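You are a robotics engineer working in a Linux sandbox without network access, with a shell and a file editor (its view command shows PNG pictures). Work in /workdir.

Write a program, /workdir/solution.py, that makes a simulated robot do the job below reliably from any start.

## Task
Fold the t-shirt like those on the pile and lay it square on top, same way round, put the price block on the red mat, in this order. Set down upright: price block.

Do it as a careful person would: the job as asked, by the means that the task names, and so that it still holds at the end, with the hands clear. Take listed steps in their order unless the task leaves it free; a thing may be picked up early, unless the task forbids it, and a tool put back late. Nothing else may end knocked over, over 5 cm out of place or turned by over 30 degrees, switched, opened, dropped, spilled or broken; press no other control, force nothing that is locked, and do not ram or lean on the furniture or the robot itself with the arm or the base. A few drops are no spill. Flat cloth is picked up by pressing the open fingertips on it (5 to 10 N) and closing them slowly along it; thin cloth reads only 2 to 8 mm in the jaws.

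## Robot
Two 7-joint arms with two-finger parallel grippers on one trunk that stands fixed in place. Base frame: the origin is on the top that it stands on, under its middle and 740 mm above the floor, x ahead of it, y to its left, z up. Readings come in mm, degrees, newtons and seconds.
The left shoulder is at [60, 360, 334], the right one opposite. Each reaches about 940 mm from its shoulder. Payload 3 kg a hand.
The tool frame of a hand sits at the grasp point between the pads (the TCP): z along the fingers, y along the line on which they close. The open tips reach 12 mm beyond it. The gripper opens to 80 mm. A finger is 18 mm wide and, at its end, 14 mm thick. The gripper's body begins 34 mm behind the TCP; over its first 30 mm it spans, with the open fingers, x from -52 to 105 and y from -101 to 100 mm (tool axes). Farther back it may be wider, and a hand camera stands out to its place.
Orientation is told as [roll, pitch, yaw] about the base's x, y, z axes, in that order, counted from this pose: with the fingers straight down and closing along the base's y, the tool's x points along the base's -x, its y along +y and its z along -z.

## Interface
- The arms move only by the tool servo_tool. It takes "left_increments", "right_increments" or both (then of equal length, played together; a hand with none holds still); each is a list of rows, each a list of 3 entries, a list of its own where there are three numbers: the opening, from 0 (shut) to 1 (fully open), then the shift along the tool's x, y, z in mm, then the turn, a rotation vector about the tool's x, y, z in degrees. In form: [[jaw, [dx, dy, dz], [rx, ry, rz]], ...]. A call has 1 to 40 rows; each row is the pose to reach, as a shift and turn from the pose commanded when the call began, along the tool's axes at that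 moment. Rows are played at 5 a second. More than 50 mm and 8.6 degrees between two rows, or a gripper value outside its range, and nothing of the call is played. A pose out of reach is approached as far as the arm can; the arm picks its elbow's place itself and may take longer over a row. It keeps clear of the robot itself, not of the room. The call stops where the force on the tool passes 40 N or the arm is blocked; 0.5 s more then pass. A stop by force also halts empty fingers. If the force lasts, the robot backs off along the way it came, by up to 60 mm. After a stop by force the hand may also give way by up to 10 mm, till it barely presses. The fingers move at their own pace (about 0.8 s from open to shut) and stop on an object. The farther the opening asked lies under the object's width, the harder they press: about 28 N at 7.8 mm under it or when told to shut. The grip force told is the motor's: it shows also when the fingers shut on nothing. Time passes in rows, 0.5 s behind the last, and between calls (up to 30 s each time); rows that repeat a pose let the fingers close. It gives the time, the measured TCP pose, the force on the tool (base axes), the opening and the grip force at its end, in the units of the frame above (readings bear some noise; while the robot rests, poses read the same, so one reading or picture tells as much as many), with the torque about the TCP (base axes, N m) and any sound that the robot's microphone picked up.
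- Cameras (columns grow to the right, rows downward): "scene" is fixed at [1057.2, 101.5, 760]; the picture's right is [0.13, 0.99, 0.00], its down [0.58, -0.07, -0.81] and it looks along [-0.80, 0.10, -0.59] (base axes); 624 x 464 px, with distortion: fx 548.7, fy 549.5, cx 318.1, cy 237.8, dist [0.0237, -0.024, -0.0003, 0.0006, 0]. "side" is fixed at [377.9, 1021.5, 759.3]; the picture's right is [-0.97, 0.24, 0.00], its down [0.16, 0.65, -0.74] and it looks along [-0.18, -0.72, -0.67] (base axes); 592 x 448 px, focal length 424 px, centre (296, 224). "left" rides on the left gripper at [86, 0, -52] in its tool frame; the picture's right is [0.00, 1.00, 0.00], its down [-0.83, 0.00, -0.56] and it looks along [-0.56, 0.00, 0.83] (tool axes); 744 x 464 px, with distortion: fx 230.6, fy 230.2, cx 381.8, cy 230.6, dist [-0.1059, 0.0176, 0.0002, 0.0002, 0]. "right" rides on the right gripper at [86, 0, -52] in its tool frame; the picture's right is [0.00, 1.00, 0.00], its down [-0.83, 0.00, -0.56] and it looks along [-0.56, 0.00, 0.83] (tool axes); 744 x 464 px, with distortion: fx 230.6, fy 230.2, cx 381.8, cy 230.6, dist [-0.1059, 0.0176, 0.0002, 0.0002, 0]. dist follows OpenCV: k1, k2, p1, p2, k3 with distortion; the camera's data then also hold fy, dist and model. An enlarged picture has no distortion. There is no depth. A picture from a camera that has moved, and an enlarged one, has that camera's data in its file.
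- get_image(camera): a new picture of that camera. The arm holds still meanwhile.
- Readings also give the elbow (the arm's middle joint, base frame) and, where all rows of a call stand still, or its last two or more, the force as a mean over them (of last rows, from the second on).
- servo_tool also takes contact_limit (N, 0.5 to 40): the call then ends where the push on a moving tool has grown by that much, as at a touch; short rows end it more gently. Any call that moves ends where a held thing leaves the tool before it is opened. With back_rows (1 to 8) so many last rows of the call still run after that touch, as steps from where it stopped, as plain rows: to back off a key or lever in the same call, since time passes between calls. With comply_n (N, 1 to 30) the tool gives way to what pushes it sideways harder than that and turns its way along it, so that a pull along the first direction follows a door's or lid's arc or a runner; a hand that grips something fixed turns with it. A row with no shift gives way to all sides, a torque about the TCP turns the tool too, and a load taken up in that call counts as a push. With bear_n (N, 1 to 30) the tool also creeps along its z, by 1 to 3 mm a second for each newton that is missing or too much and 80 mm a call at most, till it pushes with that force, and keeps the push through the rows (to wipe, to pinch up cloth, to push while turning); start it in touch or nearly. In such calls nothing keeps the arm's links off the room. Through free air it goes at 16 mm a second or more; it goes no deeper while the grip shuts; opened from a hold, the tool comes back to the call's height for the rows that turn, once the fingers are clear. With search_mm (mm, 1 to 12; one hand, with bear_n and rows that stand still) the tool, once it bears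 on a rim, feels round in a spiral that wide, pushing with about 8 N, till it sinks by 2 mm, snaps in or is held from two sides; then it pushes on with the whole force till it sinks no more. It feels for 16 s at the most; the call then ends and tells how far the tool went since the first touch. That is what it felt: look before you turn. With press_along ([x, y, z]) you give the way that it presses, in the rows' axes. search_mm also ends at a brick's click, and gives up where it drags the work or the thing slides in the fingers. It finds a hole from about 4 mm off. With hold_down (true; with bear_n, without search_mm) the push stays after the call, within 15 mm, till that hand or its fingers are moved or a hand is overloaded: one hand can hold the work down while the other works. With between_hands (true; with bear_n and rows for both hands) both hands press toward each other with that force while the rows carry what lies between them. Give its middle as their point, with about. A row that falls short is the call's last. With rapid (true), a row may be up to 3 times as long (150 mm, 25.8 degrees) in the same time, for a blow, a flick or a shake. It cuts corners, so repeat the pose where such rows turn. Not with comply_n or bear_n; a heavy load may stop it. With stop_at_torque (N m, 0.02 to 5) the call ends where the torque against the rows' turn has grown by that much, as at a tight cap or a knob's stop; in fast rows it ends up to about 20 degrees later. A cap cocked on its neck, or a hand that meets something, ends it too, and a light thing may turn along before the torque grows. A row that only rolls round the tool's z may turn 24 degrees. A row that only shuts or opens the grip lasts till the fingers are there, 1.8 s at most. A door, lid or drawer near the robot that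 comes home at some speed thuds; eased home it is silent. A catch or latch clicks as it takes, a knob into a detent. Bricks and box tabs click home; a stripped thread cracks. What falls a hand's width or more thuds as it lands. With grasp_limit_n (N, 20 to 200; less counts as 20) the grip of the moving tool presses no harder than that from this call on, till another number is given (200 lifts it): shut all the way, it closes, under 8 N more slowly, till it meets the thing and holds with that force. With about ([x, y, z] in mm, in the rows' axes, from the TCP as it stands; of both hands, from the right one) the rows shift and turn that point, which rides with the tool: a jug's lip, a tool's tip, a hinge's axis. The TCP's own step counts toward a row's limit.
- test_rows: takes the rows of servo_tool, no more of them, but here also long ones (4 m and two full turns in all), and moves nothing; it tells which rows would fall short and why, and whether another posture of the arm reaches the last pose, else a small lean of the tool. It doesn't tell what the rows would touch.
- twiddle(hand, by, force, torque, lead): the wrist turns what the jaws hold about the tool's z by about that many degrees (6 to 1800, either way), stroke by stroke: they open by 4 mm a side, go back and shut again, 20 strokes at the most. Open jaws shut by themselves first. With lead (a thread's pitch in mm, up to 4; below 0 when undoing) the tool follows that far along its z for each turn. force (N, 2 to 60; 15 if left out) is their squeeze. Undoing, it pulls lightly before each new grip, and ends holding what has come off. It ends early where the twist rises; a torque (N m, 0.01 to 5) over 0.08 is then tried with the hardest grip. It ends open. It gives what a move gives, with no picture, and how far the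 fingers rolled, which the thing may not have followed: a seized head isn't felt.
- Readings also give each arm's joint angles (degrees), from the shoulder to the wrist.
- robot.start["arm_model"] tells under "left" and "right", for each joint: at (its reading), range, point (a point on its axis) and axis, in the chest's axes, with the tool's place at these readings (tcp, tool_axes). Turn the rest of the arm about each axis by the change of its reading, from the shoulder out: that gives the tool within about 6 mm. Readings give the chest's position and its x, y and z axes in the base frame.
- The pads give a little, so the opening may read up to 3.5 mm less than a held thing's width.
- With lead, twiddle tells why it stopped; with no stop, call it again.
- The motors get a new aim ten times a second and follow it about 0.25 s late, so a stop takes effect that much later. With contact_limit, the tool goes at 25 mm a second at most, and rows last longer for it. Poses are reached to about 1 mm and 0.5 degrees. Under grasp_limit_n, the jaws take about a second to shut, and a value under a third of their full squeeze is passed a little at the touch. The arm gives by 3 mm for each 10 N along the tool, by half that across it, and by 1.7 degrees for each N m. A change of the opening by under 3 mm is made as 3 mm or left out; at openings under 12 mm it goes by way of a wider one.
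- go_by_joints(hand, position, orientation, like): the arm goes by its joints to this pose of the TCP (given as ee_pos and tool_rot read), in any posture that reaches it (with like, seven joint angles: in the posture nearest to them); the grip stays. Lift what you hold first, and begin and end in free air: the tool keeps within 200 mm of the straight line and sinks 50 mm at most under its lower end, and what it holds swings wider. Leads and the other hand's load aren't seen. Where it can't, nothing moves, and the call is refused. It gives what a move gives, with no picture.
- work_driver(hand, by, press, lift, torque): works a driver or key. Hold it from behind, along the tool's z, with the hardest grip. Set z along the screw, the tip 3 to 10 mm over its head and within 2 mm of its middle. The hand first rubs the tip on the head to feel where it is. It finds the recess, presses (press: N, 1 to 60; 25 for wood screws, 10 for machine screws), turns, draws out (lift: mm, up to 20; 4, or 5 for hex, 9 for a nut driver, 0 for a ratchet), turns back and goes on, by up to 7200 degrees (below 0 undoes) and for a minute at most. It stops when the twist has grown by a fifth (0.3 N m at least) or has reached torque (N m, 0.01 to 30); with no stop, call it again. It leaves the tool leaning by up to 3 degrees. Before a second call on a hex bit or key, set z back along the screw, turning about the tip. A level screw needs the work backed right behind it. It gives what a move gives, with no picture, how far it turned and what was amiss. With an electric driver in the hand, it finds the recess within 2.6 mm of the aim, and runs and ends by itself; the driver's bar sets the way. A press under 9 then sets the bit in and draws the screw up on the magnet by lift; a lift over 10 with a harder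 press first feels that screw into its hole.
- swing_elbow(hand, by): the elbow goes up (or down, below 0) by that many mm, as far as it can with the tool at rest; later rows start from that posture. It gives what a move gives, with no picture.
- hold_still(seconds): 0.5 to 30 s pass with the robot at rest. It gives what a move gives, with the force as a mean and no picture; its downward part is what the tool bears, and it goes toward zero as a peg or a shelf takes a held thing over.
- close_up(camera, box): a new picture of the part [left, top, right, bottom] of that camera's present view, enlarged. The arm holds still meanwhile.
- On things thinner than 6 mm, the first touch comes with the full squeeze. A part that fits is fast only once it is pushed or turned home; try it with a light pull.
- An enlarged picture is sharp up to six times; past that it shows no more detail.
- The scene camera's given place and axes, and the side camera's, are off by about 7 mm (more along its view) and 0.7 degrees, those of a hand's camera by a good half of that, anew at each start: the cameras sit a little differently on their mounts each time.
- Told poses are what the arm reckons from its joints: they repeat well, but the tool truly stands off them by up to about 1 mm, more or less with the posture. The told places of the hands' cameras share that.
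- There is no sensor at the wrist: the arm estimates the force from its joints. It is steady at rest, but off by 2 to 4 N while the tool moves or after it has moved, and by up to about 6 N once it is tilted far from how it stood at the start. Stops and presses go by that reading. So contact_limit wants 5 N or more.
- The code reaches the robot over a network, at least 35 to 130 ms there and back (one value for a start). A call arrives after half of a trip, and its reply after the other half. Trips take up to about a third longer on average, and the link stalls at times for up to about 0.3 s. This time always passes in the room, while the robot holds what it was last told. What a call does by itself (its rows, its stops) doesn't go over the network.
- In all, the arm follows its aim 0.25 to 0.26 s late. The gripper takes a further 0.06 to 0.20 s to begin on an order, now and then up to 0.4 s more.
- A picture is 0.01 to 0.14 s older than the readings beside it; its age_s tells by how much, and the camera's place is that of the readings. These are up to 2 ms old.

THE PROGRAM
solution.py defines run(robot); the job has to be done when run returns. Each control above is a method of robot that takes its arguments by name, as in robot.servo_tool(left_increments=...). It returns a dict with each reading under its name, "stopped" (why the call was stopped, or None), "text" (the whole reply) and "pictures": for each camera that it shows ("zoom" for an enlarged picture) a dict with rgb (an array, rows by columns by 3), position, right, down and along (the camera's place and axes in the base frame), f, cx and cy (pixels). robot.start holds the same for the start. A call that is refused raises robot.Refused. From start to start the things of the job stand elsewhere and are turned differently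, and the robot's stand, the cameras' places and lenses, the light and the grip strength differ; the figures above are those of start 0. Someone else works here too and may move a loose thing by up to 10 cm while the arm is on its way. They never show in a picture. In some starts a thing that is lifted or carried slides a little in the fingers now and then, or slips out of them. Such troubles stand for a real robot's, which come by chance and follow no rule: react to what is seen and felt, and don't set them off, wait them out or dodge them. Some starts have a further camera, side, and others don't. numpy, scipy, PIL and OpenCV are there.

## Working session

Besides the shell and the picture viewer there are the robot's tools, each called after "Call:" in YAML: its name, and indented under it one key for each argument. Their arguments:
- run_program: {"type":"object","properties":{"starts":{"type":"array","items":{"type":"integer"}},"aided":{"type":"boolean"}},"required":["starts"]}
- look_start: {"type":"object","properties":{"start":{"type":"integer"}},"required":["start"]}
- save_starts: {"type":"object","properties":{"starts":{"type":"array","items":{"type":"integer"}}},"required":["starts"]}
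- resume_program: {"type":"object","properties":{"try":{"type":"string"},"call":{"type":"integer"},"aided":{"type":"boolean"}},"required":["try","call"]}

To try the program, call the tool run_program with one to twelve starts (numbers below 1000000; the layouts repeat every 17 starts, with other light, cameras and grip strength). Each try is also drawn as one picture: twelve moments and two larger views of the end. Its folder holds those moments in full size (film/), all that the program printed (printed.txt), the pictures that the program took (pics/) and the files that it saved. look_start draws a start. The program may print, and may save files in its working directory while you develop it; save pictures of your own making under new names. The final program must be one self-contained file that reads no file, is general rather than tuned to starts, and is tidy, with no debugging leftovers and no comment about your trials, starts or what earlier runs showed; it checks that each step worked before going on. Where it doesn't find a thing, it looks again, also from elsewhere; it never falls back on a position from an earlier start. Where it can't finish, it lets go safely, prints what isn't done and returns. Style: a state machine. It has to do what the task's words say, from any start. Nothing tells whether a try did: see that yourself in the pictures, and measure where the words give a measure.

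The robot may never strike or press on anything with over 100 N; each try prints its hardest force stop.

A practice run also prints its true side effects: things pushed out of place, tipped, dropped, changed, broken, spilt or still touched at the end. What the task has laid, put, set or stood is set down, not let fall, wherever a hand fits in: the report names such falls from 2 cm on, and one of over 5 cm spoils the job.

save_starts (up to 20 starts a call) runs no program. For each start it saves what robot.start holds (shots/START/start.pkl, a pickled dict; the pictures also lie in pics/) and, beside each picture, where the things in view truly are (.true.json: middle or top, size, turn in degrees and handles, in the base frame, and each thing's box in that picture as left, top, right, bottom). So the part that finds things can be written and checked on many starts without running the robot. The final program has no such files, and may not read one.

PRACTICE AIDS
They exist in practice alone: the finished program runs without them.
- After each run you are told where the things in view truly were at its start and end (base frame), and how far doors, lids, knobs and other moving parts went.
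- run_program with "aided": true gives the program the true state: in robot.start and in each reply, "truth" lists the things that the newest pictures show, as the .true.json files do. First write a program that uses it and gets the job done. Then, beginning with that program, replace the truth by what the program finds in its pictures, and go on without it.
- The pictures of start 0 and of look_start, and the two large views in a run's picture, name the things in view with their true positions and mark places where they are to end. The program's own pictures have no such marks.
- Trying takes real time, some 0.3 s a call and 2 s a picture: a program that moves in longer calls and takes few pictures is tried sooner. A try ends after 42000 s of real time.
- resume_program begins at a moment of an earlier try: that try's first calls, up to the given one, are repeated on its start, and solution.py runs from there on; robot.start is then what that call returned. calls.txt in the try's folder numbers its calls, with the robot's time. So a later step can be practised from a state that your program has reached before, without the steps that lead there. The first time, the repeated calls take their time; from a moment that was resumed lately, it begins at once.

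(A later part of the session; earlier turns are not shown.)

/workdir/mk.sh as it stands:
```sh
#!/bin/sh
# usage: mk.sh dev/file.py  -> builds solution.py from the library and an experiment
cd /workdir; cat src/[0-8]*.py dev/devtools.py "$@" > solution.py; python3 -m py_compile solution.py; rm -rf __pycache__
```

```bash
cd /workdir && cat src/60_pile.py dev/e13.py dev/devtools.py
```

```text
    # ------------------------------------------------------------------------ states: onto the pile

    SLID_OUT, OVERHANG, BARE = 42.0, 44.0, 42.0

    def see_sun(self, place, z):
        suns = Overhead(self.look_down(self.within_view(place)), z, self.edge).red_patches()[0]
        sun = min(suns, key=lambda sun: np.linalg.norm(sun.centre - place), default=None)
        if sun is None or np.linalg.norm(sun.centre - place) > 80:
            raise Setback("the print does not show where it should")
        return sun.centre

    def clear_front(self):
        """Sets the price block aside if it stands where the hand has to reach under the pile's top shirt."""
        self.pile = self.see_slab(self.pile.centre, self.pile.base)
        block = self.see_block()

        def in_the_way(xy, margin):
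            along, across = self.pile.local(xy)
            return along < 390 and abs(across) < 80 + margin

        if not in_the_way(block.centre, 0):
            return self.slide_tray_out
        spots = [np.array([self.edge - 50, y]) for y in block.centre[1] + np.arange(-300, 301, 10) if y < TABLE_SIDES[1] - 90]
        spots = [spot for spot in spots if not in_the_way(spot, 20) and np.linalg.norm(spot - self.mat.centre) > 100]
        self.move_block(block, min(spots, key=lambda spot: np.linalg.norm(spot - block.centre)), 0.0)
        return self.clear_front

    def slide_tray_out(self):
        """Pushes the pile's top shirt forward from behind, so that a finger can get under its fold."""
        pile = self.pile
        tray = self.see_slab(pile.centre, pile.base)
        short = self.SLID_OUT - pile.local(tray.centre)[0]
        if short < 8:
            return self.fetch_tray
        options, costs = [], []
        for offset, swing, tilt, side in itertools.product((0, 25, 50, 70), (0, 12, 24), (0, -10, 10), (-1, 1)):
            axes = jaws_along_x(side, tilt, -swing, tray.angle)
            contact = tray.point(-Slab.LENGTH / 2 - 4, offset)
            push = (tray.centre - contact) / (Slab.LENGTH / 2 + 4)

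            def way(forward, z, **more):
                return Way(at(contact - 14 * tray.along + forward * push, tray.base + z) - FINGERTIP * axes[:, 2], axes, **more)
            options.append([way(-16, 68), way(-16, 9, step=20), way(short, 9, step=8), way(short - 8, 9), way(short - 8, 78)])
            costs.append(0.2 * (offset + swing + abs(tilt)))
        plan = self.body.plan({"left": options}, {"left": costs})
        self.body.begin(plan)
        self.body.move({"left": [Way(jaw=0, rows=3)]})
        self.body.move(plan.ways)
        return self.slide_tray_out

    def ferry(self, source, target, thickness, depth, height):
        """Carries the tray, held by its fold, between the pile and the table's front edge."""
        on_pile = source.base > 0
        options = []
        for side in (1, -1):
            ways = source.hook(side, 45 if on_pile else 15, depth, thickness, 15 if on_pile else 12)
            for slab, out, step in ((source, False, 12), (source, True, 22), (target, True, 22), (target, False, 22)):
                over = Slab([max(slab.centre[0], 295), slab.centre[1]], slab.angle / 2, 0) if out else slab
                ways.append(over.way(side, 0, 4, thickness, depth, 0, height - over.base, step=step))
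            options.append(ways + target.release(side, 25 if on_pile else 40, depth, thickness, 10 if on_pile else 16))
        plan = self.body.plan({"left": options})
        self.body.begin(plan)
        self.body.move(plan.part(0, 5))
        try:
            self.shut(["left"])
            if abs(self.body.gap("left") - thickness + 8) > 4:
                raise Missed("the fingers do not hold the tray alone")
        except Missed:
            self.body.move({"left": [Way(jaw=1.0, rows=4)] + plan.ways["left"][3::-1]})
            raise
        self.carry(plan.part(5, 6))
        self.carry(plan.part(6, 9))
        self.carry(plan.part(9, 11))
        self.body.move(plan.part(11))

    def fetch_tray(self):
        """Lays the pile's top shirt beside the folded one, where both hands reach it."""
        tray = self.see_slab(self.pile.centre, self.pile.base)
        if self.pile.local(tray.centre)[0] < self.SLID_OUT - 12:
            return self.slide_tray_out
        desk = Slab([self.edge + self.OVERHANG - Slab.LENGTH / 2, self.packet.centre[1] + 235], 0, 0)
        self.ferry(tray, desk, Slab.THICKNESS, 28, 150)
        self.tray = desk
        return self.check_packet

    def load_tray(self):
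        """Lifts the folded shirt by both ends of its fold and lays it on the tray, collar first."""
        packet = self.packet
        tray = self.tray = self.see_slab(self.tray.centre, 0)
        options, costs = {}, {}
        for hand, side in SIDE.items():
            across = packet.sides.mean() + 70 * side
            end = (self.edge + 2 - packet.point(0, across)[0]) / packet.along[0]
            hanging, gripped = packet.length / 2 + end, packet.length / 2 - end
            if gripped < 8:
                raise Setback("the fold does not overhang the front edge")
            grip, goal = packet.point(end, across), tray.point(Slab.LENGTH / 2 - self.BARE - gripped, 70 * side)
            options[hand], costs[hand] = [], []
            for first, tilt, second, last in itertools.product((0, 12), (15, 30, 45), (0, 15, 30), (35, 45)):
                def way(xy, z, tilt, yaw, swing, **more):
                    axes = jaws_along_x(side, tilt, -side * swing, yaw)
                    return Way(at(xy, z) - FINGERTIP * axes[:, 2], axes, **more)

                def taking(forward, z, tilt, **more):
                    return way(grip + forward * packet.along, z, tilt, packet.angle, first, **more)

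                def laying(forward, z, tilt, **more):
                    return way(goal + forward * tray.along, Slab.THICKNESS + z, tilt, tray.angle, second, **more)
                options[hand].append([
                    taking(43, 34, 62, jaw=1.0), taking(0, 8, 62, step=15), taking(-5, 50, 45, step=20),
                    taking(-50, 150, 20, step=25), taking(-110, hanging + 70, 5, step=25),
                    laying(-hanging - 25, hanging + 48, tilt, step=30), laying(-hanging - 19, hanging + 14, tilt, step=15),
                    laying(21 - hanging, hanging - 18, max(tilt, 20), step=15),
                    laying(-0.53 * hanging, 0.63 * hanging, max(tilt, 30), step=20), laying(-40, 60, last, step=20),
                    laying(0, 19, last, step=15), laying(0, 28, last, jaw=0.35, rows=3), laying(gripped + 22, 28, last, step=12),
                    laying(gripped + 30, 130, 30)])
                costs[hand].append(0.5 * first + 0.3 * (tilt + second + 45 - last))
        plan = self.body.plan(options, costs)
        self.body.begin(plan)
        self.body.move(plan.part(0, 2))
        self.shut(HANDS)
        self.carry(plan.part(2, 6))
        self.carry(plan.part(6, 11))
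        self.carry(plan.part(11))
        print("on tray", self.shirt_offset(tray))
        self.watch()
        return self.return_tray

    def shirt_offset(self, slab):
        """How far the folded shirt that lies on a pressed one is from being flush with its fold and its sides."""
        packet = self.packet
        sun = slab.local(self.see_sun(slab.centre, slab.base + Slab.THICKNESS + 20))
        return sun + [packet.sun_to_fold - Slab.LENGTH / 2, packet.sides.mean() - packet.sun[1]]

    def return_tray(self):
        """Takes the tray back to the pile, with the folded shirt on it."""
        target = Slab(self.pile.point(self.SLID_OUT - 10), self.pile.angle, self.pile.base)
        self.ferry(self.tray, target, Slab.THICKNESS, max(28 - 4 * self.repeats, 18), 160)
        self.tray = None
        return self.push_tray_home

    def push_tray_home(self):
        """Pushes the tray back till it is flush with the shirts under it."""
        pile, options, costs = self.pile, [], []
        for yaw, lean in itertools.product((0, 180), (30, 40, 20)):
            axes = tool(pile.angle + yaw, lean * np.cos(np.radians(yaw)))

            def way(forward, z, **more):
                return Way(at(pile.point(Slab.LENGTH / 2 + forward), pile.base + z) - FINGERTIP * axes[:, 2], axes, **more)
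            options.append([way(90, 80, jaw=1.0), way(90, 11), way(4, 11, step=8), way(35, 13), way(50, 100)])
            costs.append(0.4 * abs(lean - 30))
        plan = self.body.plan({"left": options}, {"left": costs})
        self.body.begin(plan)
        self.body.move(plan.ways)
        return self.square_shirt if self.holder is None else self.take_tip

    def square_shirt(self):
        """Draws the folded shirt by the middle of its fold till its edges lie over those of the pile."""
        pile, top = self.pile, 3 * Slab.THICKNESS
        offset = self.shirt_offset(pile)
        print("offset", offset)
        self.watch()
        if offset[0] > -5 and abs(offset[1]) < 10 or offset[0] > 10 or self.repeats > 2:
            if -20 < offset[0] < 32 and abs(offset[1]) < 20:
                self.undone.remove("lay it square on the pile")
            return self.put_block
        fold, goal = pile.point(Slab.LENGTH / 2 + offset[0] - 8, offset[1]), pile.point(Slab.LENGTH / 2 - 3)
        options, costs = [], []
        for side, swing, tilt in itertools.product((1, -1), (0, -10, 10, -20, 20, -30), (0, 8)):
            axes = jaws_along_x(side, tilt, swing, pile.angle)

            def way(xy, z, **more):
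                return Way(at(xy, top + z) - FINGERTIP * axes[:, 2], axes, **more)
            hover = way(fold, 8).position - 12 * axes[:, 2]
            options.append([Way(hover + 55 * UP, axes), Way(hover), way(goal, 10 + 0.1 * abs(swing), step=6), Way(jaw=0.3, rows=3),
                            way(goal, 80, step=20)])
            costs.append(0.4 * abs(swing) + tilt)
        plan = self.body.plan({"left": options}, {"left": costs})
        self.pinch(plan, 0.33, 7)
        self.carry(plan.part(2))
        return self.square_shirt

    # ------------------------------------------------------------------------ states: the price block

    def see_block(self):
        def finder(picture):
            return find_block(picture, self.edge)
        near = np.array([self.edge - 110, self.pile.centre[1] + 80]) if self.block_place is None else self.block_place
        block = self.search("price block", finder, self.search("price block", finder, near).centre, 290.0)
        self.block_place = block.centre
        return block

    def move_block(self, block, goal, level):
        """Carries the price block low over the table and sets it down on a surface at height `level`."""
        grip, options, costs, widths = 20.0, [], [], []
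        for offset, pitch, spin, bow in itertools.product((0, 90, 180, 270), (0, 20, -20), range(-90, 91, 30), (0, 50)):
            width = BLOCK_SIZE[0] if offset % 180 else BLOCK_SIZE[1]
            yaw, middle = block.angle + offset, (block.centre + goal) / 2 + [bow, 0]
            options.append([Way(at(block.centre, 140), tool(yaw, max(pitch, 0)), 1.0), Way(at(block.centre, 105), tool(yaw, pitch)),
                            Way(at(block.centre, 58), jaw=min((width + 32) / 80, 1.0)), Way(at(block.centre, grip)),
                            Way(at(block.centre, grip + 14), step=10), Way(at(middle, grip + 14), tool(yaw + spin / 2, pitch), step=25),
                            Way(at(goal, grip + 14), tool(yaw + spin, pitch), step=25), Way(at(goal, grip + level - 3)),
                            Way(at(goal, 140))])
            costs.append(0.2 * (width + abs(pitch) + abs(wrap(block.angle + spin, 90))) + 0.05 * (abs(spin) + bow))
            widths.append(width)
        self.body.room.pile, self.body.room.pile_top = self.pile, 3 * Slab.THICKNESS + (38 if level else 0)
        try:
            plan = self.body.plan({"left": options}, {"left": costs})
            self.body.begin(plan)
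        finally:
            self.body.room.pile = None
        width = widths[plan.option["left"]]
        again = find_block(self.picture("left"), self.edge)
        print("block", block.centre, block.angle, block.length, block.width, "again", again and (again.centre, again.angle))
        if self.repeats < 2 and (again is None or np.linalg.norm(again.centre - block.centre) > 11):
            raise Missed("the price block is no longer where it was seen")
        self.body.move(plan.part(1, 3))
        self.body.move(plan.part(3, 4), contact_limit=8)
        self.shut(["left"])
        if abs(self.body.gap("left") - width) > 6:
            raise Missed("the price block sits askew in the fingers")
        self.block_place = goal
        self.carry(plan.part(4, 7))
        self.body.move(plan.part(7, 8), may_stop=True, contact_limit=7)
        self.body.move({"left": [Way(jaw=min((width + 18) / 80, 1.0), rows=4), Way(at(goal, 140), step=25)]})

    def put_block(self):
        block = self.see_block()
        if np.abs(self.mat.local(block.centre)).max() < 10:
            self.undone.remove("put the price block on the red mat")
            return None
        self.move_block(block, self.mat.centre, MAT_SIZE[2])
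        return self.put_block

    # ------------------------------------------------------------------------ the machine

    MOST_REPEATS, MOST_RESTARTS, MOST_TRIES = 5, 6, 30

    def after(self, state, setback):
        """The state that follows a setback, once the hands are empty and clear."""
        print("SETBACK", state.__name__, setback)
        self.watch()
        self.let_go()
        cloth = (self.lift_sleeve, self.start_over, self.take_tip, self.spread_hem, self.lay_flat, self.measure_shirt,
                 self.fold_left_side, self.fold_right_side, self.fold_in_half, self.check_packet)
        if state == self.load_tray:
            return self.check_packet if self.tries[state] % 3 else self.start_over
        risky = cloth + (self.fetch_tray, self.return_tray)
        if self.repeats < self.MOST_REPEATS and (isinstance(setback, Missed) or state not in risky):
            return state
        if state in cloth and self.tries[self.start_over] < self.MOST_RESTARTS:
            return self.start_over
        return None

    def run(self):
        state = self.survey
        while state is not None and self.tries[state] < self.MOST_TRIES:
            print("STATE", state.__name__, "call", self.body.robot.n)
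            self.tries[state] += 1
            try:
                following = state()
            except Setback as setback:
                following = self.after(state, setback)
            state, self.repeats = following, self.repeats + 1 if following == state else 0
        print("UNDONE", self.undone)

    def watch(self):
        pass
def run(robot):
    job=Dev(Logged(robot)); job.MOST_RESTARTS=2; job.MOST_TRIES=9; job.MOST_REPEATS=3
    try: job.run()
    except Exception:
        import traceback; print(traceback.format_exc())
    print("END"); job.watch()
import time, pickle, builtins, sys
def print(*a,**k):
    with open("dev.txt","a") as f, np.printoptions(precision=0,suppress=True): builtins.print(*[round(float(x),1) if isinstance(x,(float,np.floating)) else x for x in a],file=f)
class Logged:
    def __init__(self, robot):
        self._r = robot; self.start = robot.start; self.Refused = robot.Refused; self.n=0; self.t=robot.start["clock"]
    def __getattr__(self, name):
        def call(**kw):
            t=time.time()
            r = getattr(self._r, name)(**kw)
            self.n+=1
            with open("log.pkl", "ab") as f: pickle.dump((name, kw, {k: v for k, v in r.items() if k != "pictures"}), f)
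            if "clock" in r and name not in ("get_image","close_up"):
                hs=[h for h in HANDS if h+"_increments" in kw or kw.get("hand")==h]
                print("  #%d %s t=%.0f (+%.1f, real %.0f)"%(self.n,name[:5],r["clock"],r["clock"]-self.t,time.time()-t), *["%s %s %s F%s gap %s/%s"%(h[0].upper(),np.round(r[h+"_ee_pos"]).astype(int).tolist(),np.round(r[h+"_tool_rot"]).astype(int).tolist(),np.round(r[h+"_contact_force"]).astype(int).tolist(),r[h+"_finger_gap"],r[h+"_grip_force"]) for h in hs], "STOP "+r["stopped"][:110] if r["stopped"] else "")
            self.t=r.get("clock",self.t)
            return r
        return call
def tshirt(b):
    ts=[t for t in b.reading.get("truth",[]) if t["name"]=="yellow t-shirt"]
    if ts: b.known=ts[0]; print("  truth",*[np.array(ts[0][k]).astype(int).tolist() for k in ("own_corners","neck","top_z")],ts[0]["lies_open"])
    return getattr(b,"known",None)
def explain(b,name,p):
    room=b.room; out=[]; name=sys._getframe(2).f_code.co_name
    for hand,q in p.postures.items():
        arm=room.arms[hand]; centres,radii=arm.spheres(q),arm.radii
        moving,wrist,foot=arm.link>=2,arm.link>=5,arm.link<=1
        c,r=centres[:,moving],radii[moving]; fixed=room.TRUNK
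        own=np.linalg.norm(centres[:,wrist,None]-centres[:,None,foot],axis=3)
        d=dict(trunk=(np.linalg.norm(c[:,:,None]-fixed[:,:3],axis=3)-r[:,None]-fixed[:,3]),back=(c[:,:,0]-r)-room.back_wall,side=(c[:,:,1]-r)-room.side_walls[0],
          table=3*(np.hypot(np.maximum(c[:,:-1,0]-room.front_edge,0),np.maximum(c[:,:-1,2],0))-r[:-1]),joint=3*np.minimum(q-arm.low,arm.high-q),own=own-radii[wrist,None]-radii[foot],jerk=36-2*np.abs(np.diff(q,axis=0,prepend=q[:1]))+35)
        tcp=arm.pose(q)[0]
        for k,v in d.items():
            if v.min()<15:
                i=np.unravel_index(v.argmin(),v.shape); out.append("%s.%s%s=%d@%s"%(hand[0],k,i[1]+1 if k in("joint","jerk") else "",v.min(),tcp[i[0]].astype(int).tolist()))
    if len(p.postures)==2:
        v=room.between(p.postures)
        if v.min()<25: out.append("between=%d@%s"%(v.min(),room.arms["left"].pose(p.postures["left"])[0][v.argmin()].astype(int).tolist()))
    if name!="look_down" or p.clearance<15: print("PLAN",name,round(p.clearance),{h[0]:int(o) for h,o in p.option.items()},*out)
class Dev(Job):
    def watch(self):
        for c in ("scene","side"):
            try: self.body.call("get_image",camera=c)
            except self.body.robot.Refused: pass
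        tshirt(self.body)
        if self.tray: self.slabs()
    def slabs(self): print("  T",*["%s y%s t%s|"%(np.round(x["centre"]).astype(int).tolist(),x.get("yaw"),x.get("tilt")) for x in self.body.reading.get("truth",[]) if x["name"].startswith("folded")])
    def see_slab(self,*a):
        s=super().see_slab(*a); print("slab",s.centre,s.angle); self.slabs(); return s
    def named(self,p):
        t=tshirt(self.body)
        if not t: return ""
        d=np.linalg.norm(np.array(t["own_corners"])[:,:len(p)]-p,axis=1); return "%s(%d)"%(("hem0","hem1","sleeve2","sleeve3")[d.argmin()],d.min())
    def lift(self,hand,tip,*a): print("LIFT",hand,tip,self.named(tip),a[-1]); return super().lift(hand,tip,*a)
    def choose_tip(self,tips,axis):
        t=super().choose_tip(tips,axis); print("TIPS holder",self.named(self.body.position(self.holder)),[p.astype(int).tolist() for p in tips],"took",t,self.named(t)); return t
    def see_shirt(self,*a):
        s=super().see_shirt(*a); tshirt(self.body); return s
def drive(job,state,most=40):
    n=0
    try:
        while state and n<most:
            print("STATE",state.__name__,"call",job.body.robot.n); job.tries[state]+=1; state=state(); n+=1
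    except Setback as e: print("SETBACK",e); job.watch()
    except Exception:
        import traceback; print(traceback.format_exc())
```

```bash
cd /workdir && cat src/20_body.py src/45_slab.py
```

```text
# ---------------------------------------------------------------------------- motion

class Way:
    """A waypoint of one hand. What is left out stays as it was; `step` is the travel per row."""

    def __init__(self, position=None, axes=None, jaw=None, step=45.0, rows=1):
        self.position = None if position is None else np.array(position, float)
        self.axes, self.jaw, self.step, self.rows = axes, jaw, step, rows


def filled(ways, position, axes, jaw):
    """The waypoints with nothing left out."""
    full = []
    for way in ways:
        position = position if way.position is None else way.position
        axes = axes if way.axes is None else way.axes
        jaw = jaw if way.jaw is None else way.jaw
        full.append(Way(position, axes, jaw, way.step, way.rows))
    return full


def rows_needed(a, b, step=None, spin=7.5):
    angle = np.degrees(Rotation.from_matrix(a.axes.T @ b.axes).magnitude())
    return int(np.ceil(max(np.linalg.norm(b.position - a.position) / (step or b.step), angle / spin, 1)))


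def sampled(ways, counts):
    """Positions, axes and openings of the rows that lead through the waypoints, from the first on."""
    positions, axes, jaws = [], [], []
    for a, b, count in zip(ways, ways[1:], counts):
        share = np.arange(1, count + 1)[:, None] / count
        twist = Rotation.from_matrix(a.axes.T @ b.axes).as_rotvec()
        positions.append(a.position + share * (b.position - a.position))
        axes.append(a.axes @ Rotation.from_rotvec(share * twist).as_matrix())
        jaws += [b.jaw] * count
    return np.concatenate(positions), np.concatenate(axes), jaws


class Plan:
    """For each hand that takes part: the option chosen, its waypoints and the postures along them."""

    def __init__(self, option, ways, postures, clearance):
        self.option, self.ways, self.postures, self.clearance = option, ways, postures, clearance

    def part(self, first, last=None):
        return {hand: ways[first:last] for hand, ways in self.ways.items()}


class Body:
    """The robot's two arms: readings, planned moves and pictures."""

    AMPLE, TIGHTEST = 35.0, -14.0

    def __init__(self, robot):
        self.robot = robot
        self.reading = dict(robot.start)
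        chest = np.array(self.reading["chest position"], float)
        self.arms = {h: Arm(robot.start["arm_model"][h], chest, self.reading["chest axes"]) for h in HANDS}
        self.room = Room(self.arms)
        self.jaw = {h: 1.0 if self.gap(h) > 20 else 0.0 for h in HANDS}
        self.aim = {h: None for h in HANDS}

    def position(self, hand):
        return np.array(self.reading[hand + "_ee_pos"], float)

    def axes(self, hand):
        roll, pitch, yaw = self.reading[hand + "_tool_rot"]
        return tool(yaw, pitch, roll)

    def posture(self, hand):
        return np.array(self.reading[hand + "_joint angles"], float)

    def gap(self, hand):
        return self.reading[hand + "_finger_gap"]

    def grip(self, hand):
        return self.reading[hand + "_grip_force"]

    def force(self, hand):
        return np.array(self.reading[hand + "_contact_force"], float)

    def here(self, hand):
        """The pose last commanded; after a stop, the measured one."""
        position, axes = self.aim[hand] or (self.position(hand), self.axes(hand))
        return Way(position, axes, self.jaw[hand])

    def call(self, control, **arguments):
        reply = getattr(self.robot, control)(**arguments)
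        self.reading.update(reply)
        return reply

    def holds(self, hand):
        return self.jaw[hand] == 0 and 0.6 < self.gap(hand) < 65

    def wait(self, seconds):
        self.call("hold_still", seconds=seconds)

    def move(self, ways, may_stop=False, **options):
        """Plays the hands' waypoints in step with each other. Tells whether they were played to the end."""
        length = max(len(w) for w in ways.values())
        full = {}
        for hand, given in ways.items():
            now = self.here(hand)
            full[hand] = [now] + filled(list(given) + [Way()] * (length - len(given)), now.position, now.axes, now.jaw)
        counts = [max(max(rows_needed(w[k], w[k + 1]), w[k + 1].rows) for w in full.values()) for k in range(length)]
        paths = {hand: sampled(w, counts) for hand, w in full.items()}
        for first in range(0, sum(counts), 40):
            rows = {}
            for hand, (positions, axes, jaws) in paths.items():
                now, part = self.here(hand), slice(first, first + 40)
                shifts = (positions[part] - now.position) @ now.axes
                turns = Rotation.from_matrix(now.axes.T @ axes[part]).as_rotvec(degrees=True)
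                rows[hand + "_increments"] = [[float(j), s.tolist(), t.tolist()]
                                              for j, s, t in zip(jaws[part], shifts, turns)]
                self.aim[hand], self.jaw[hand] = (positions[part][-1], axes[part][-1]), jaws[part][-1]
            stopped = self.call("servo_tool", **rows, **options)["stopped"]
            if "bear_n" not in options and max(np.linalg.norm(self.aim[h][0] - self.position(h)) for h in paths) > 15:
                stopped = stopped or "a hand fell short of its pose"
            if stopped or "bear_n" in options:
                self.aim.update(dict.fromkeys(paths))
            if stopped and not may_stop:
                raise Setback(stopped)
            if stopped:
                return False
        return True

    def spin_by(self, hand, angle, rows):
        """Turns a tool that points down about the vertical, in longer rows than other turns may take."""
        now = self.here(hand)
        sense = now.axes[2, 2]
        shares = list(np.arange(1, rows + 1) / rows) + [1.0] * 4
        increments = [[float(now.jaw), [0, 0, 0], [0, 0, float(np.sign(sense) * angle * share)]] for share in shares]
        self.aim[hand] = None
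        stopped = self.call("servo_tool", **{hand + "_increments": increments})["stopped"]
        if stopped:
            raise Setback(stopped)

    def plan(self, options, costs=None, placed=()):
        """Picks, for each hand, the list of waypoints and the posture that keep clearest.

        Hands in `placed` go on from where they are; the others begin at their first waypoint in any posture.
        A hand that takes no part is reckoned to be at rest, unless it holds something or the others are placed.
        """
        full = {}
        for hand, lists in options.items():
            now = self.here(hand)
            full[hand] = [filled(([now] if hand in placed else ways[:1]) + list(ways), now.position, now.axes, now.jaw)
                          for ways in lists]
        everything = [ways for lists in full.values() for ways in lists]
        counts = [max(rows_needed(w[k], w[k + 1], 40.0, 15.0) for w in everything) for k in range(len(everything[0]) - 1)]
        ranked = {}
        for hand in HANDS:
            if hand in full:
                ranked[hand] = self._rank(hand, full[hand], counts, (costs or {}).get(hand), hand in placed)
            else:
                still = self.posture(hand) if placed or self.holds(hand) else self.rest_posture(hand)
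                ranked[hand] = [(0.0, self.AMPLE, None, np.tile(still, (sum(counts), 1)))]
        best = None
        for pair in itertools.product(*ranked.values()):
            cost = sum(entry[0] for entry in pair)
            if best is not None and min(entry[1] for entry in pair) - cost <= best[0]:
                continue
            clear = min(self.room.between({h: e[3] for h, e in zip(HANDS, pair)}).min(), *(e[1] for e in pair))
            if best is None or clear - cost > best[0]:
                best = (clear - cost, clear, dict(zip(HANDS, pair)))
        chosen = {hand: best[2][hand] for hand in options}
        plan = Plan({h: e[2] for h, e in chosen.items()}, {h: options[h][e[2]] for h, e in chosen.items()},
                    {h: e[3] for h, e in chosen.items()}, best[1])
        explain(self, "", plan)
        if plan.clearance < self.TIGHTEST:
            raise Setback("the arms have no room for the move")
        return plan

    def _rank(self, hand, lists, counts, costs, placed):
        arm = self.arms[hand]
        paths = [sampled(ways, counts) for ways in lists]
        seeds = self.posture(hand)[None] if placed else arm.seeds(lists[0][0].position)
        index = np.repeat(np.arange(len(lists)), len(seeds))
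        positions, axes = np.array([p[0] for p in paths])[index], np.array([p[1] for p in paths])[index]
        q = np.tile(seeds, (len(lists), 1))
        if not placed:
            q, _ = arm.solve(q, positions[:, 0], axes[:, 0])
        postures, miss = arm.follow(q, positions, axes)
        clear = self.room.clearance(hand, postures.reshape(-1, 7)).reshape(len(index), -1).min(1)
        jerk = np.abs(np.diff(postures, axis=1)).max((1, 2), initial=0.0)
        clear = np.minimum(clear, self.AMPLE) - np.where(miss > 3, 50 + miss, 0) - 2 * np.maximum(jerk - 18, 0)
        cost = 0.02 * np.abs(postures[:, 0] - self.posture(hand)).max(1)
        if costs is not None:
            cost = cost + np.array(costs, float)[index]
        return [(cost[i], clear[i], index[i], postures[i]) for i in np.argsort(cost - clear)[:24]]

    def _sweep(self, hand, a, b, other, floor, apart):
        """By how much the way by the joints between two postures is tighter than it has to be."""
        q = np.linspace(a, b, 16)
        clear = np.minimum(self.room.clearance(hand, q), 2 * (self.arms[hand].pose(q)[0][:, 2] - floor) + self.AMPLE)
        return min(clear.min() - np.clip(min(clear[0], clear[-1]), 0, 20),
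                   self.room.between({hand: q, OTHER[hand]: other[None]}).min() - apart)

    def _route(self, hand, now, goal, other, apart):
        """The postures that lead from one to another with the most room, and the margin that they leave."""
        arm = self.arms[hand]
        if np.abs(goal - now).max() < 1.5:
            return 0.0, []
        ends = arm.pose(np.array([now, goal]))[0]
        floor = min(ends[:, 2].min(), 130)
        best = (self._sweep(hand, now, goal, other, floor, apart), [goal])
        if best[0] > -6:
            return best
        lifted = [arm.solve(q[None].copy(), at(p + 60 * unit(at(p[:2] - arm.base, 0)), max(p[2] + 100, 280)),
                            arm.pose(q[None])[1])[0][0] for q, p in zip((now, goal), ends)]
        rest = self.rest_posture(hand)
        for stops in ([lifted[0]], [lifted[1]], lifted, [rest], [lifted[0], rest, lifted[1]]):
            chain = [now] + stops + [goal]
            margin = min(self._sweep(hand, a, b, other, floor, apart) for a, b in zip(chain, chain[1:]))
            if margin > best[0]:
                best = (margin, stops + [goal])
            if margin > -6:
                break
        return best

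    def rest_posture(self, hand):
        """The arm straight ahead of its own base, the hand high and clear of the middle."""
        arm = self.arms[hand]
        position = at(arm.base + [400, 0], 360)
        return arm.solve(arm.seeds(position)[:1], position, tool(0))[0][0]

    def _legs(self, goals, roundabout):
        """Moves of one arm at a time that lead to the goals, in an order that leaves the arms room."""
        now = {h: self.posture(h) for h in HANDS}
        apart = min(25, *(self.room.between({h: q.get(h, now[h])[None] for h in HANDS})[0] for q in (now, goals)))
        orders = [[(a, goals.get(a)), (b, goals.get(b))] for a, b in (HANDS, HANDS[::-1])]
        orders += [[(b, self.rest_posture(b))] + order for order, b in zip(orders, HANDS[::-1])]
        orders += [[(a, self.rest_posture(a))] + order for order, a in zip(orders[2:], HANDS)]
        best = None
        for order in orders[4 if roundabout else 0:]:
            postures, margin, legs = dict(now), 0.0, []
            for hand, goal in order:
                if goal is not None and (hand in goals or not self.holds(hand)):
                    room, stops = self._route(hand, postures[hand], goal, postures[OTHER[hand]], apart)
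                    postures[hand], margin, legs = goal, min(margin, room), legs + [(hand, q) for q in stops]
            if best is None or margin > best[0]:
                best = (margin, legs)
            if margin > -6:
                break
        return best[1]

    def travel(self, goals, roundabout=False):
        """Takes arms by their joints to postures; where the robot finds no way, by way of rest."""
        for hand, q in self._legs(goals, roundabout):
            position, axes = (value[0] for value in self.arms[hand].pose(q[None]))
            self.aim[hand] = None
            try:
                stopped = self.call("go_by_joints", hand=hand, position=position.tolist(),
                                    orientation=tool_angles(axes).tolist(), like=q.tolist())["stopped"]
            except self.robot.Refused as refusal:
                print("REFUSED", refusal, hand, self.posture(hand), q)
                if not roundabout:
                    return self.travel(goals, True)
                stopped = not self.move({hand: [Way(position, axes)]}, may_stop=True)
            if stopped:
                raise Setback("the %s arm was stopped on its way" % hand)

    def rest(self, *hands):
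        self.travel({hand: self.rest_posture(hand) for hand in hands})

    def begin(self, plan):
        """Takes the plan's hands to its start; an empty hand that has no part in it goes to rest."""
        goals = {hand: self.rest_posture(hand) for hand in HANDS if not self.holds(hand)}
        self.travel({**goals, **{hand: postures[0] for hand, postures in plan.postures.items()}})


# ---------------------------------------------------------------------------- carrying a pressed shirt

class Slab:
    """A pressed shirt of the pile that lies at height `base`, and the poses of a hand that holds it by its fold.

    `along` runs from the collar to the fold. The lower finger reaches `depth` under the fold and tips the
    shirt up about its collar end; `slope` is that of the fingers.
    """

    LENGTH, THICKNESS, SUN = 216.0, 21.0, 32.0

    def __init__(self, centre, angle, base):
        self.centre, self.angle, self.base = np.array(centre, float), wrap(angle), base
        self.along = direction(angle)
        self.across = leftward(self.along)

    point, local = Box.point, Box.local

    def way(self, side, tipped, slope, opening, depth, forward=0.0, lift=0.0, **more):
        axes = jaws_along_x(side, 90 - slope, 0, self.angle)
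        x, z = self.LENGTH * direction(tipped)
        fold = at(self.point(x - self.LENGTH / 2 + forward), self.base + z + lift)
        upward = axes[:, 1] * np.sign(axes[2, 1])
        return Way(fold + (depth - FINGERTIP) * axes[:, 2] + opening / 2 * upward, axes, **more)

    def hook(self, side, slope, depth, thickness, tipped):
        """Open fingers go under the fold and tip the shirt so far that shutting them does the rest."""
        first = min(depth, 44 - 0.45 * slope)
        return [self.way(side, 0, slope, 80, first, 68, 90, jaw=1.0), self.way(side, 0, slope, 80, first, 58, -6),
                self.way(side, 0, slope, 80, first, 0, -6, step=12),
                self.way(side, tipped / 4, (slope + tipped) / 2, 80, (first + depth) / 2, step=8),
                self.way(side, tipped, tipped, thickness, depth, step=8)]

    def release(self, side, slope, depth, thickness, tipped):
        """The collar end is set down, then the lower finger lets the fold down and comes away from under it."""
        return [self.way(side, tipped, tipped, thickness, depth, 0, 25, step=12), self.way(side, tipped, tipped, thickness, depth, step=8),
                Way(jaw=0.6), Way(jaw=0.8), Way(jaw=1.0, rows=2),
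                self.way(side, tipped / 4, (slope + tipped) / 2, 80, (depth + 18) / 2, step=6),
                self.way(side, 0, slope, 80, 18, 0, -5, step=5), self.way(side, 0, slope, 80, 18, 55, -5, step=12),
                self.way(side, 0, slope, 80, 18, 65, 110)]
```

```bash
cd /workdir && cat src/30_picture.py src/40_find.py
```

```text
# ---------------------------------------------------------------------------- pictures

class Picture:
    """A picture with its camera's geometry. `grey` is the colour of the table top in this camera."""

    def __init__(self, data, grey=None):
        self.rgb = np.asarray(data["rgb"], np.float32)
        self.position = np.array(data["position"], float)
        self.frame = np.array([data["right"], data["down"], data["along"]], float)
        self.focal = np.array([data["f"], data.get("fy", data["f"])])
        self.centre = np.array([data["cx"], data["cy"]])
        self.dist = np.array(data.get("dist", np.zeros(5)), float)
        self.grey = self._table_colour() if grey is None else grey

    def _table_colour(self):
        points = Grid((60, 400), (-700, 800), 10).points(0)
        colours = self.sample(self.rgb, points)[self.sees(points)]
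        if len(colours) < 50:
            colours = self.rgb.reshape(-1, 3)[::50]
        spread = np.ptp(colours, axis=1) / (colours.sum(1) + 1)
        return np.median(colours[spread <= np.percentile(spread, 60)], axis=0) + 1

    def project(self, points):
        """Pixels of points; those behind the camera or far off its axis land outside the picture."""
        local = (np.asarray(points, float) - self.position) @ self.frame.T
        depth = np.maximum(local[..., 2], 1e-3)
        x, y = local[..., 0] / depth, local[..., 1] / depth
        r2 = x * x + y * y
        k1, k2, p1, p2, k3 = self.dist
        scale = 1 + r2 * (k1 + r2 * (k2 + r2 * k3))
        bent = np.stack([x * scale + 2 * p1 * x * y + p2 * (r2 + 2 * x * x),
                         y * scale + p1 * (r2 + 2 * y * y) + 2 * p2 * x * y], -1)
        widest = 1.5 * ((self.centre / self.focal) ** 2).sum()
        return np.where((r2 < widest)[..., None], bent * self.focal + self.centre, -1e4)

    def sees(self, points):
        pixels = self.project(points)
        return ((pixels > 1) & (pixels < np.array(self.rgb.shape[1::-1]) - 2)).all(-1)

    def sample(self, image, points):
        """The values that an image of the picture's size has at a 2-D array of points in the room."""
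        pixels = self.project(points).astype(np.float32)
        return cv2.remap(np.asarray(image, np.float32), pixels[..., 0], pixels[..., 1], cv2.INTER_LINEAR)

    def colours(self, points=None):
        return Colours((self.rgb if points is None else self.sample(self.rgb, points)) / self.grey)


class Colours:
    """Sorts the pixels of a white-balanced image by colour; the table top has a brightness of 1."""

    def __init__(self, image):
        image = cv2.GaussianBlur(image.astype(np.float32), (0, 0), 0.7)
        self.brightness = image.mean(2)
        r, g, b = np.moveaxis(image / (image.sum(2, keepdims=True) + 0.06), 2, 0)
        hue = (g - b) / np.maximum(r - b, 0.01)
        self.yellow = (r - b > 0.2) & (hue > 0.54) & (hue < 0.76)
        self.wood = (r - b > 0.12) & (hue > 0.33) & (hue <= 0.54)
        self.tan = (r - b > 0.1) & (hue > 0.33) & (hue < 0.8)
        self.red = (r - b > 0.2) & (hue <= 0.33)
        self.blue = (b - r > 0.055) & (g - r > 0.03) & (self.brightness > 0.3)
        self.print = self.red | self.blue
        self.cloth = self.yellow | self.print | (self.wood & grown(self.red, 3))


class Grid:
    """A raster of a level rectangle: rows run along x, columns along y."""

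    def __init__(self, x_range, y_range, cell=2.0):
        self.origin, self.cell = np.array([x_range[0], y_range[0]], float), cell
        self.xy = np.stack(np.meshgrid(np.arange(*x_range, cell), np.arange(*y_range, cell), indexing="ij"), -1)

    def points(self, z):
        return np.dstack([self.xy, np.full(self.xy.shape[:2], float(z))])

    def outline(self, mask):
        contours = cv2.findContours(mask.astype(np.uint8), cv2.RETR_EXTERNAL, cv2.CHAIN_APPROX_NONE)[0]
        return self.origin + self.cell * max(contours, key=len)[:, 0, ::-1]

    def lookup(self, mask, xy):
        index = np.round((np.asarray(xy) - self.origin) / self.cell).astype(int)
        inside = ((index >= 0) & (index < mask.shape)).all(-1)
        index = np.clip(index, 0, np.array(mask.shape) - 1)
        return mask[index[..., 0], index[..., 1]] * inside


def disc(radius):
    return cv2.getStructuringElement(cv2.MORPH_ELLIPSE, (2 * int(radius) + 1,) * 2)


def grown(mask, radius):
    return cv2.dilate(mask.astype(np.uint8), disc(radius)) > 0


def opened(mask, radius):
    return cv2.morphologyEx(mask.astype(np.uint8), cv2.MORPH_OPEN, disc(radius)) > 0


def closed(mask, radius):
    return cv2.morphologyEx(mask.astype(np.uint8), cv2.MORPH_CLOSE, disc(radius)) > 0


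def pieces(mask, least=1):
    """The connected pieces of a mask, the largest first."""
    labels, count = ndimage.label(mask)
    sizes = np.bincount(labels.ravel(), minlength=count + 1)[1:]
    return [labels == k + 1 for k in np.argsort(-sizes) if sizes[k] >= least]


# ---------------------------------------------------------------------------- finding things in pictures

class Box:
    """A rectangle seen from above: `along` is the direction of its length."""

    def __init__(self, points, angle):
        self.angle, self.along = angle, direction(angle)
        self.across = leftward(self.along)
        local = points @ np.array([self.along, self.across]).T
        low, high = local.min(0), local.max(0)
        self.length, self.width = high - low
        self.centre = (low + high) / 2 @ np.array([self.along, self.across])

    @classmethod
    def narrowest(cls, points, near=0.0, span=90.0):
        hull = cv2.convexHull(points.astype(np.float32))[:, 0].astype(float)
        return min((cls(hull, near + step) for step in np.arange(-span, span, 0.5)), key=lambda box: box.width)

    def point(self, along, across=0.0):
        return self.centre + along * self.along + across * self.across

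    def local(self, xy):
        return (np.asarray(xy) - self.centre) @ np.array([self.along, self.across]).T


class Patch:
    """One connected piece of a colour on a level raster."""

    def __init__(self, grid, mask):
        self.grid, self.mask = grid, ndimage.binary_fill_holes(mask)
        self.outline = grid.outline(self.mask)
        self.centre = grid.xy[self.mask].mean(0)
        self.area = self.mask.sum() * grid.cell ** 2

    def covers(self, xy):
        return self.grid.lookup(self.mask, xy)

    def fullness(self, radius):
        """For each point of the outline, the share of a disc round it that the patch covers."""
        kernel = disc(radius / self.grid.cell).astype(np.float32)
        share = cv2.filter2D(self.mask.astype(np.float32), -1, kernel / kernel.sum(), borderType=cv2.BORDER_CONSTANT)
        return self.grid.lookup(share, self.outline)


class Overhead:
    """A picture from above, laid on the level plane at height z."""

    def __init__(self, picture, z, front_edge, cell=2.0):
        reach = min(0.9 * (picture.position[2] - z), 460)
        x, y = picture.position[:2]
        self.grid = Grid((max(x - reach, -120), min(x + reach, front_edge + 70)), (y - reach, y + reach), cell)
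        self.colours = picture.colours(self.grid.points(z))

    def patches(self, mask, least, most=np.inf):
        found = [Patch(self.grid, piece) for piece in pieces(mask, least / self.grid.cell ** 2)]
        return [patch for patch in found if patch.area <= most]

    def red_patches(self):
        """The red patches as two lists: suns printed on a shirt, and those that lie by themselves."""
        suns, others = [], []
        for patch in self.patches(opened(self.colours.red, 3 / self.grid.cell), 600):
            ring = grown(patch.mask, 12 / self.grid.cell) & ~grown(patch.mask, 5 / self.grid.cell)
            (suns if self.colours.yellow[ring].mean() > 0.45 else others).append(patch)
        return suns, others

    def garments(self):
        mask = self.colours.cloth
        for patch in self.red_patches()[1]:
            mask = mask & ~grown(patch.mask, 5 / self.grid.cell)
        return self.patches(closed(opened(mask, 1), 5 / self.grid.cell), 12000)

    def prints(self):
        """For each print that shows: the middle of its sun and the rectangle round its waves."""
        found = []
        for sun in self.red_patches()[0]:
            waves = self.grid.xy[opened(self.colours.blue, 1) & (np.linalg.norm(self.grid.xy - sun.centre, axis=2) < 115)]
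            if len(waves) * self.grid.cell ** 2 > 500:
                found.append((sun, Box.narrowest(waves, heading(waves.mean(0) - sun.centre) + 90, 20)))
        return found


def find_slab(picture, front_edge, base, near=None):
    """A pressed shirt of the pile that lies at height `base`, told by its flat and whole print."""
    slabs = [Slab(sun.centre - Slab.SUN * direction(waves.angle - 90), waves.angle - 90, base)
             for sun, waves in Overhead(picture, base + Slab.THICKNESS, front_edge).prints()
             if 1600 < sun.area < 2600 and 112 < waves.length < 140 and 44 < waves.width < 70]
    return next((slab for slab in slabs if near is None or np.linalg.norm(slab.centre - near) < 130), None)


def find_shirt(picture, front_edge, slabs, z):
    """The largest garment that is none of the given pressed shirts."""
    view = Overhead(picture, z, front_edge)
    for garment in view.garments():
        if not any(garment.covers(slab.centre) or np.linalg.norm(garment.centre - slab.centre) < 130 for slab in slabs):
            garment.view = view
            garment.sun = next((sun for sun in view.red_patches()[0] if garment.covers(sun.centre)), None)
            return garment
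    return None


def find_mat(picture, front_edge):
    area = MAT_SIZE[0] * MAT_SIZE[1]
    for patch in Overhead(picture, MAT_SIZE[2], front_edge, cell=1.0).red_patches()[1]:
        if 0.45 * area < patch.area < 1.4 * area:
            return Box.narrowest(patch.outline)
    return None


def find_block(picture, front_edge):
    """The top of the upright price block."""
    view = Overhead(picture, BLOCK_SIZE[2], front_edge, cell=1.0)
    x, y = np.moveaxis(view.grid.xy, 2, 0)
    mask = view.colours.tan & (x < front_edge + 10) & (y > TABLE_SIDES[0]) & (y < TABLE_SIDES[1])
    for patch in view.garments():
        mask &= ~grown(patch.mask, 4)
    boxes = []
    for patch in view.patches(closed(opened(mask, 3), 3), 600, 4500):
        lit = view.colours.brightness > 0.72 * np.percentile(view.colours.brightness[patch.mask], 80)
        boxes += [Box.narrowest(top.outline) for top in view.patches(opened(patch.mask & lit, 3), 500)[:1]]
    boxes = [box for box in boxes if 40 < box.length < 80 and 14 < box.width < 50]
    return min(boxes, key=lambda box: np.hypot(box.length - BLOCK_SIZE[0], box.width - BLOCK_SIZE[1]), default=None)


def find_front_edge(picture):
    """The x at which the table top meets its wooden rim, in a picture taken from beyond it."""
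    grid = Grid((300, 700), picture.position[1] + np.array([-200, 200]), 1.0)
    share = picture.colours(grid.points(0)).wood.mean(1)
    if share.max() < 0.4:
        return None
    return float(grid.xy[np.argmax(share > 0.5 * share.max()), 0, 0])


def carved(pictures, grid, heights):
    """The cells of a stack of rasters that show as cloth in every picture which has them in view."""
    masks = [ndimage.binary_fill_holes(closed(picture.colours().cloth, 2)) for picture in pictures]
    solid = []
    for z in heights:
        points = grid.points(z)
        seen = np.array([picture.sees(points) for picture in pictures])
        cloth = np.array([picture.sample(mask, points) > 0.4 for picture, mask in zip(pictures, masks)])
        solid.append((cloth | ~seen).all(0) & (seen.sum(0) >= 2))
    return np.array(solid)


def summits(values, places, apart):
    """Indices of the local minima of `values`, the lowest first."""
    order, found = np.argsort(values), []
    for i in order:
        if not np.isfinite(values[i]):
            break
        near = np.linalg.norm(places - places[i], axis=1) < apart
        if values[i] <= values[near].min() and not near[found].any():
            found.append(i)
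    return found


def find_lobes(shirt):
    """The three ends that stick out most from a heap, as (tip, outward direction); the loneliest first."""
    tips = shirt.outline[summits(shirt.fullness(60), shirt.outline, 50)[:3]]
    lobes = []
    for tip in tips:
        near = shirt.mask & (np.linalg.norm(shirt.grid.xy - tip, axis=2) < 70)
        lobes.append((tip, unit(tip - shirt.grid.xy[near].mean(0))))
    return sorted(lobes, key=lambda lobe: -np.linalg.norm(tips - lobe[0], axis=1).sum())


def find_hanging_tips(pictures, holder):
    """The lowest points of a shirt that hangs from `holder`, the lowest first."""
    grid = Grid(holder[0] + np.array([-150, 150]), holder[1] + np.array([-150, 150]), 3.0)
    heights = np.arange(max(holder[2] - 580, 80), holder[2] - 220, 3.0)
    solid = ndimage.binary_opening(carved(pictures, grid, heights), np.ones((2, 2, 2)))
    bottom = np.where(solid.any(0), heights[solid.argmax(0)], np.inf)
    places, levels = grid.xy[np.isfinite(bottom)], bottom[np.isfinite(bottom)]
    tips = []
    for i in summits(levels, places, 28):
        end = (np.linalg.norm(places - places[i], axis=1) < 28) & (levels < levels[i] + 10)
        tips.append(at(places[end].mean(0), levels[i]))
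    return [tip for tip in tips if tip[2] < tips[0][2] + 70]


def hangs_open(picture, middle):
    """Whether a shirt's body hangs down between two hands; `middle` is the point midway between them."""
    x, y = np.meshgrid(np.arange(-45, 46, 10), np.arange(-70, 71, 14))
    points = middle + np.dstack([x, y, np.full(x.shape, -230)])
    return (picture.sample(picture.colours().cloth, points) > 0.5).any(1).mean() > 0.55


def find_hem(shirt, facing=180.0):
    """The two ends of the longest straight stretch of the outline that faces a heading, the left one first."""
    outline, best = shirt.outline, (0, None)
    for angle in facing + np.arange(-40.0, 40.5, 1.0):
        outward = direction(angle)
        depth, along = outline @ outward, outline @ leftward(outward)
        span = np.unique(np.round(along[depth > depth.max() - 14] / 6))
        if len(span) > best[0]:
            best = (len(span), outward)
    outward = best[1]
    sideways = leftward(outward) * np.sign(leftward(outward)[1])
    band = outline[outline @ outward > (outline @ outward).max() - 50]
    return [band[np.argmax(band @ (outward + side * sideways))] for side in (1, -1)], 6 * best[0]


class Layout:
    """A shirt that lies lengthwise with its hem toward the robot, measured from the middle of the hem."""

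    def __init__(self, shirt):
        self.shirt = shirt
        points = shirt.grid.xy[shirt.mask]
        self.hem, self.along = np.array([points[:, 0].min(), shirt.centre[1]]), np.array([1.0, 0.0])
        self.across = leftward(self.along)
        stations = np.arange(45.0, 215.0, 6.0)
        for _ in range(3):
            middle = [(self.reach(1, a) - self.reach(-1, a)) / 2 for a in stations]
            slope, offset = np.polyfit(stations, middle, 1)
            self.hem = self.hem + offset * self.across
            self.along = unit(self.along + slope * self.across)
            self.across = leftward(self.along)
            inner = np.abs((points - self.hem) @ self.across) < 60
            self.hem = self.hem + np.percentile((points[inner] - self.hem) @ self.along, 0.5) * self.along
        self.widths = np.array([self.reach(1, a) + self.reach(-1, a) for a in stations])
        self.length = ((points - self.hem) @ self.along).max()

    def point(self, along, across=0.0):
        return self.hem + along * self.along + across * self.across

    def reach(self, side, along):
        """How far the cloth reaches from the middle line to one side."""
        steps = np.arange(0.0, 280.0, 1.0)
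        covered = self.shirt.covers(self.point(along) + side * steps[:, None] * self.across)
        return steps[covered].max(initial=0.0)


class Packet(Box):
    """A folded shirt seen from above: `along` runs from the collar to the fold."""

    def __init__(self, shirt):
        super().__init__(shirt.outline, Box.narrowest(shirt.outline, 0.0, 20.0).angle)
        self.fullness = shirt.area / (self.length * self.width)
        self.sides = np.percentile(self.local(shirt.grid.xy[shirt.mask])[:, 1], [2, 98])
        self.sun = None if shirt.sun is None else self.local(shirt.sun.centre)
        self.sun_to_fold = None if shirt.sun is None else self.length / 2 - self.sun[0]

    def is_neat(self, slack):
        """Whether it is square, of the right size and has its print in the middle, give or take `slack`."""
        if self.sun is None or self.fullness < 0.75 - slack / 300:
            return False
        misses = (abs(self.width - 172) - 22, abs(self.length - 218) - 26, abs(self.sun_to_fold - 100) - 18,
                  abs(self.sun[1] - self.sides.mean()) - 18)
        return max(misses) < slack
```

```bash
cd /workdir && sed -i 's/costs.append(0.4 \* abs(swing) + tilt)/costs.append(0.8 * abs(swing) + 1.5 * tilt)/' src/60_pile.py && ./mk.sh dev/e13.py && cat dev/fakeB.py | head -60 && for n in 0 1 2 3 5 7; do python dev/fakeB.py $n 2>&1 | grep -i "square" | head -2; done
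```

```text
"""fakeB.py N: the pile states with made-up sightings, to check the kinematics"""
from fake import *
from piles import layout
G={}; exec(open('/workdir/solution.py').read(),G); G['print']=lambda *a:print('   ',*[x for x in a if isinstance(x,(str,int,dict))]) if a[0]=='PLAN' and (a[2]<18 or a[1]=='square_shirt') else 0; g=type('g',(),G)
n=int(sys.argv[1]); L=layout(n or 17); os.chdir('/tmp'); edge=L['red mat']['top'][0]+85
f=Fake(G,n); f.room.front_edge=edge; job=g.Job(f); job.edge=job.body.room.front_edge=edge
def rect(c,a,l,w):
    v=g.direction(a); u=g.leftward(v); return g.Box(np.array([np.array(c)+i*l/2*v+j*w/2*u for i,j in ((1,1),(1,-1),(-1,-1),(-1,1))]),a)
job.pile=pile=g.Slab(L['pile']['centre'][:2],L['pile']['yaw']-90,42); W=dict(slab=pile,block=rect(L['price block']['centre'][:2],L['price block']['yaw'],56,28))
py=float(sys.argv[2]) if len(sys.argv)>2 else 10
G['find_slab']=lambda p,e,base,near=None: W['slab'] if base else g.Slab(near-[3,0],0,0)
G['find_block']=lambda *a:W['block']; G['find_mat']=lambda *a:rect(L['red mat']['top'][:2],90,100,70)
pk=rect((edge+27-109,py),4,218,172); pk.sun=np.array([10,2]); pk.sun_to_fold=99; pk.sides=np.array([-80,80]); job.packet=pk; job.mat=G['find_mat']()
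def check_packet(): return job.load_tray
job.check_packet=check_packet
offs=iter([[-42,0],[-44,3],[8,0]]); job.shirt_offset=lambda s:np.array(next(offs))
gap=job.body.gap
def fakegap(h):
    fr=sys._getframe(1)
    return fr.f_locals['thickness']-8 if fr.f_code.co_name=='ferry' else fr.f_locals['width'] if fr.f_code.co_name=='move_block' else gap(h)
job.body.gap=fakegap
mb=job.move_block
def move_block(b,goal,l): print('    block ->',goal.round()); mb(b,goal,l); W['block']=rect(goal,90,56,28)
job.move_block=move_block
state=job.clear_front; k=0
print('LAYOUT',n)
try:
  while state:
    name=state.__name__; state=state()
    if name=='slide_tray_out': W['slab']=g.Slab(pile.point(42),pile.angle,42)
except g.Setback as e: print('    SETBACK',state.__name__,e)
    PLAN square_shirt 30 {'l': 22}
    PLAN square_shirt 35 {'l': 10}
    PLAN square_shirt 35 {'l': 22}
    PLAN square_shirt 28 {'l': 0}
    PLAN square_shirt 28 {'l': 6}
    PLAN square_shirt 28 {'l': 22}
```

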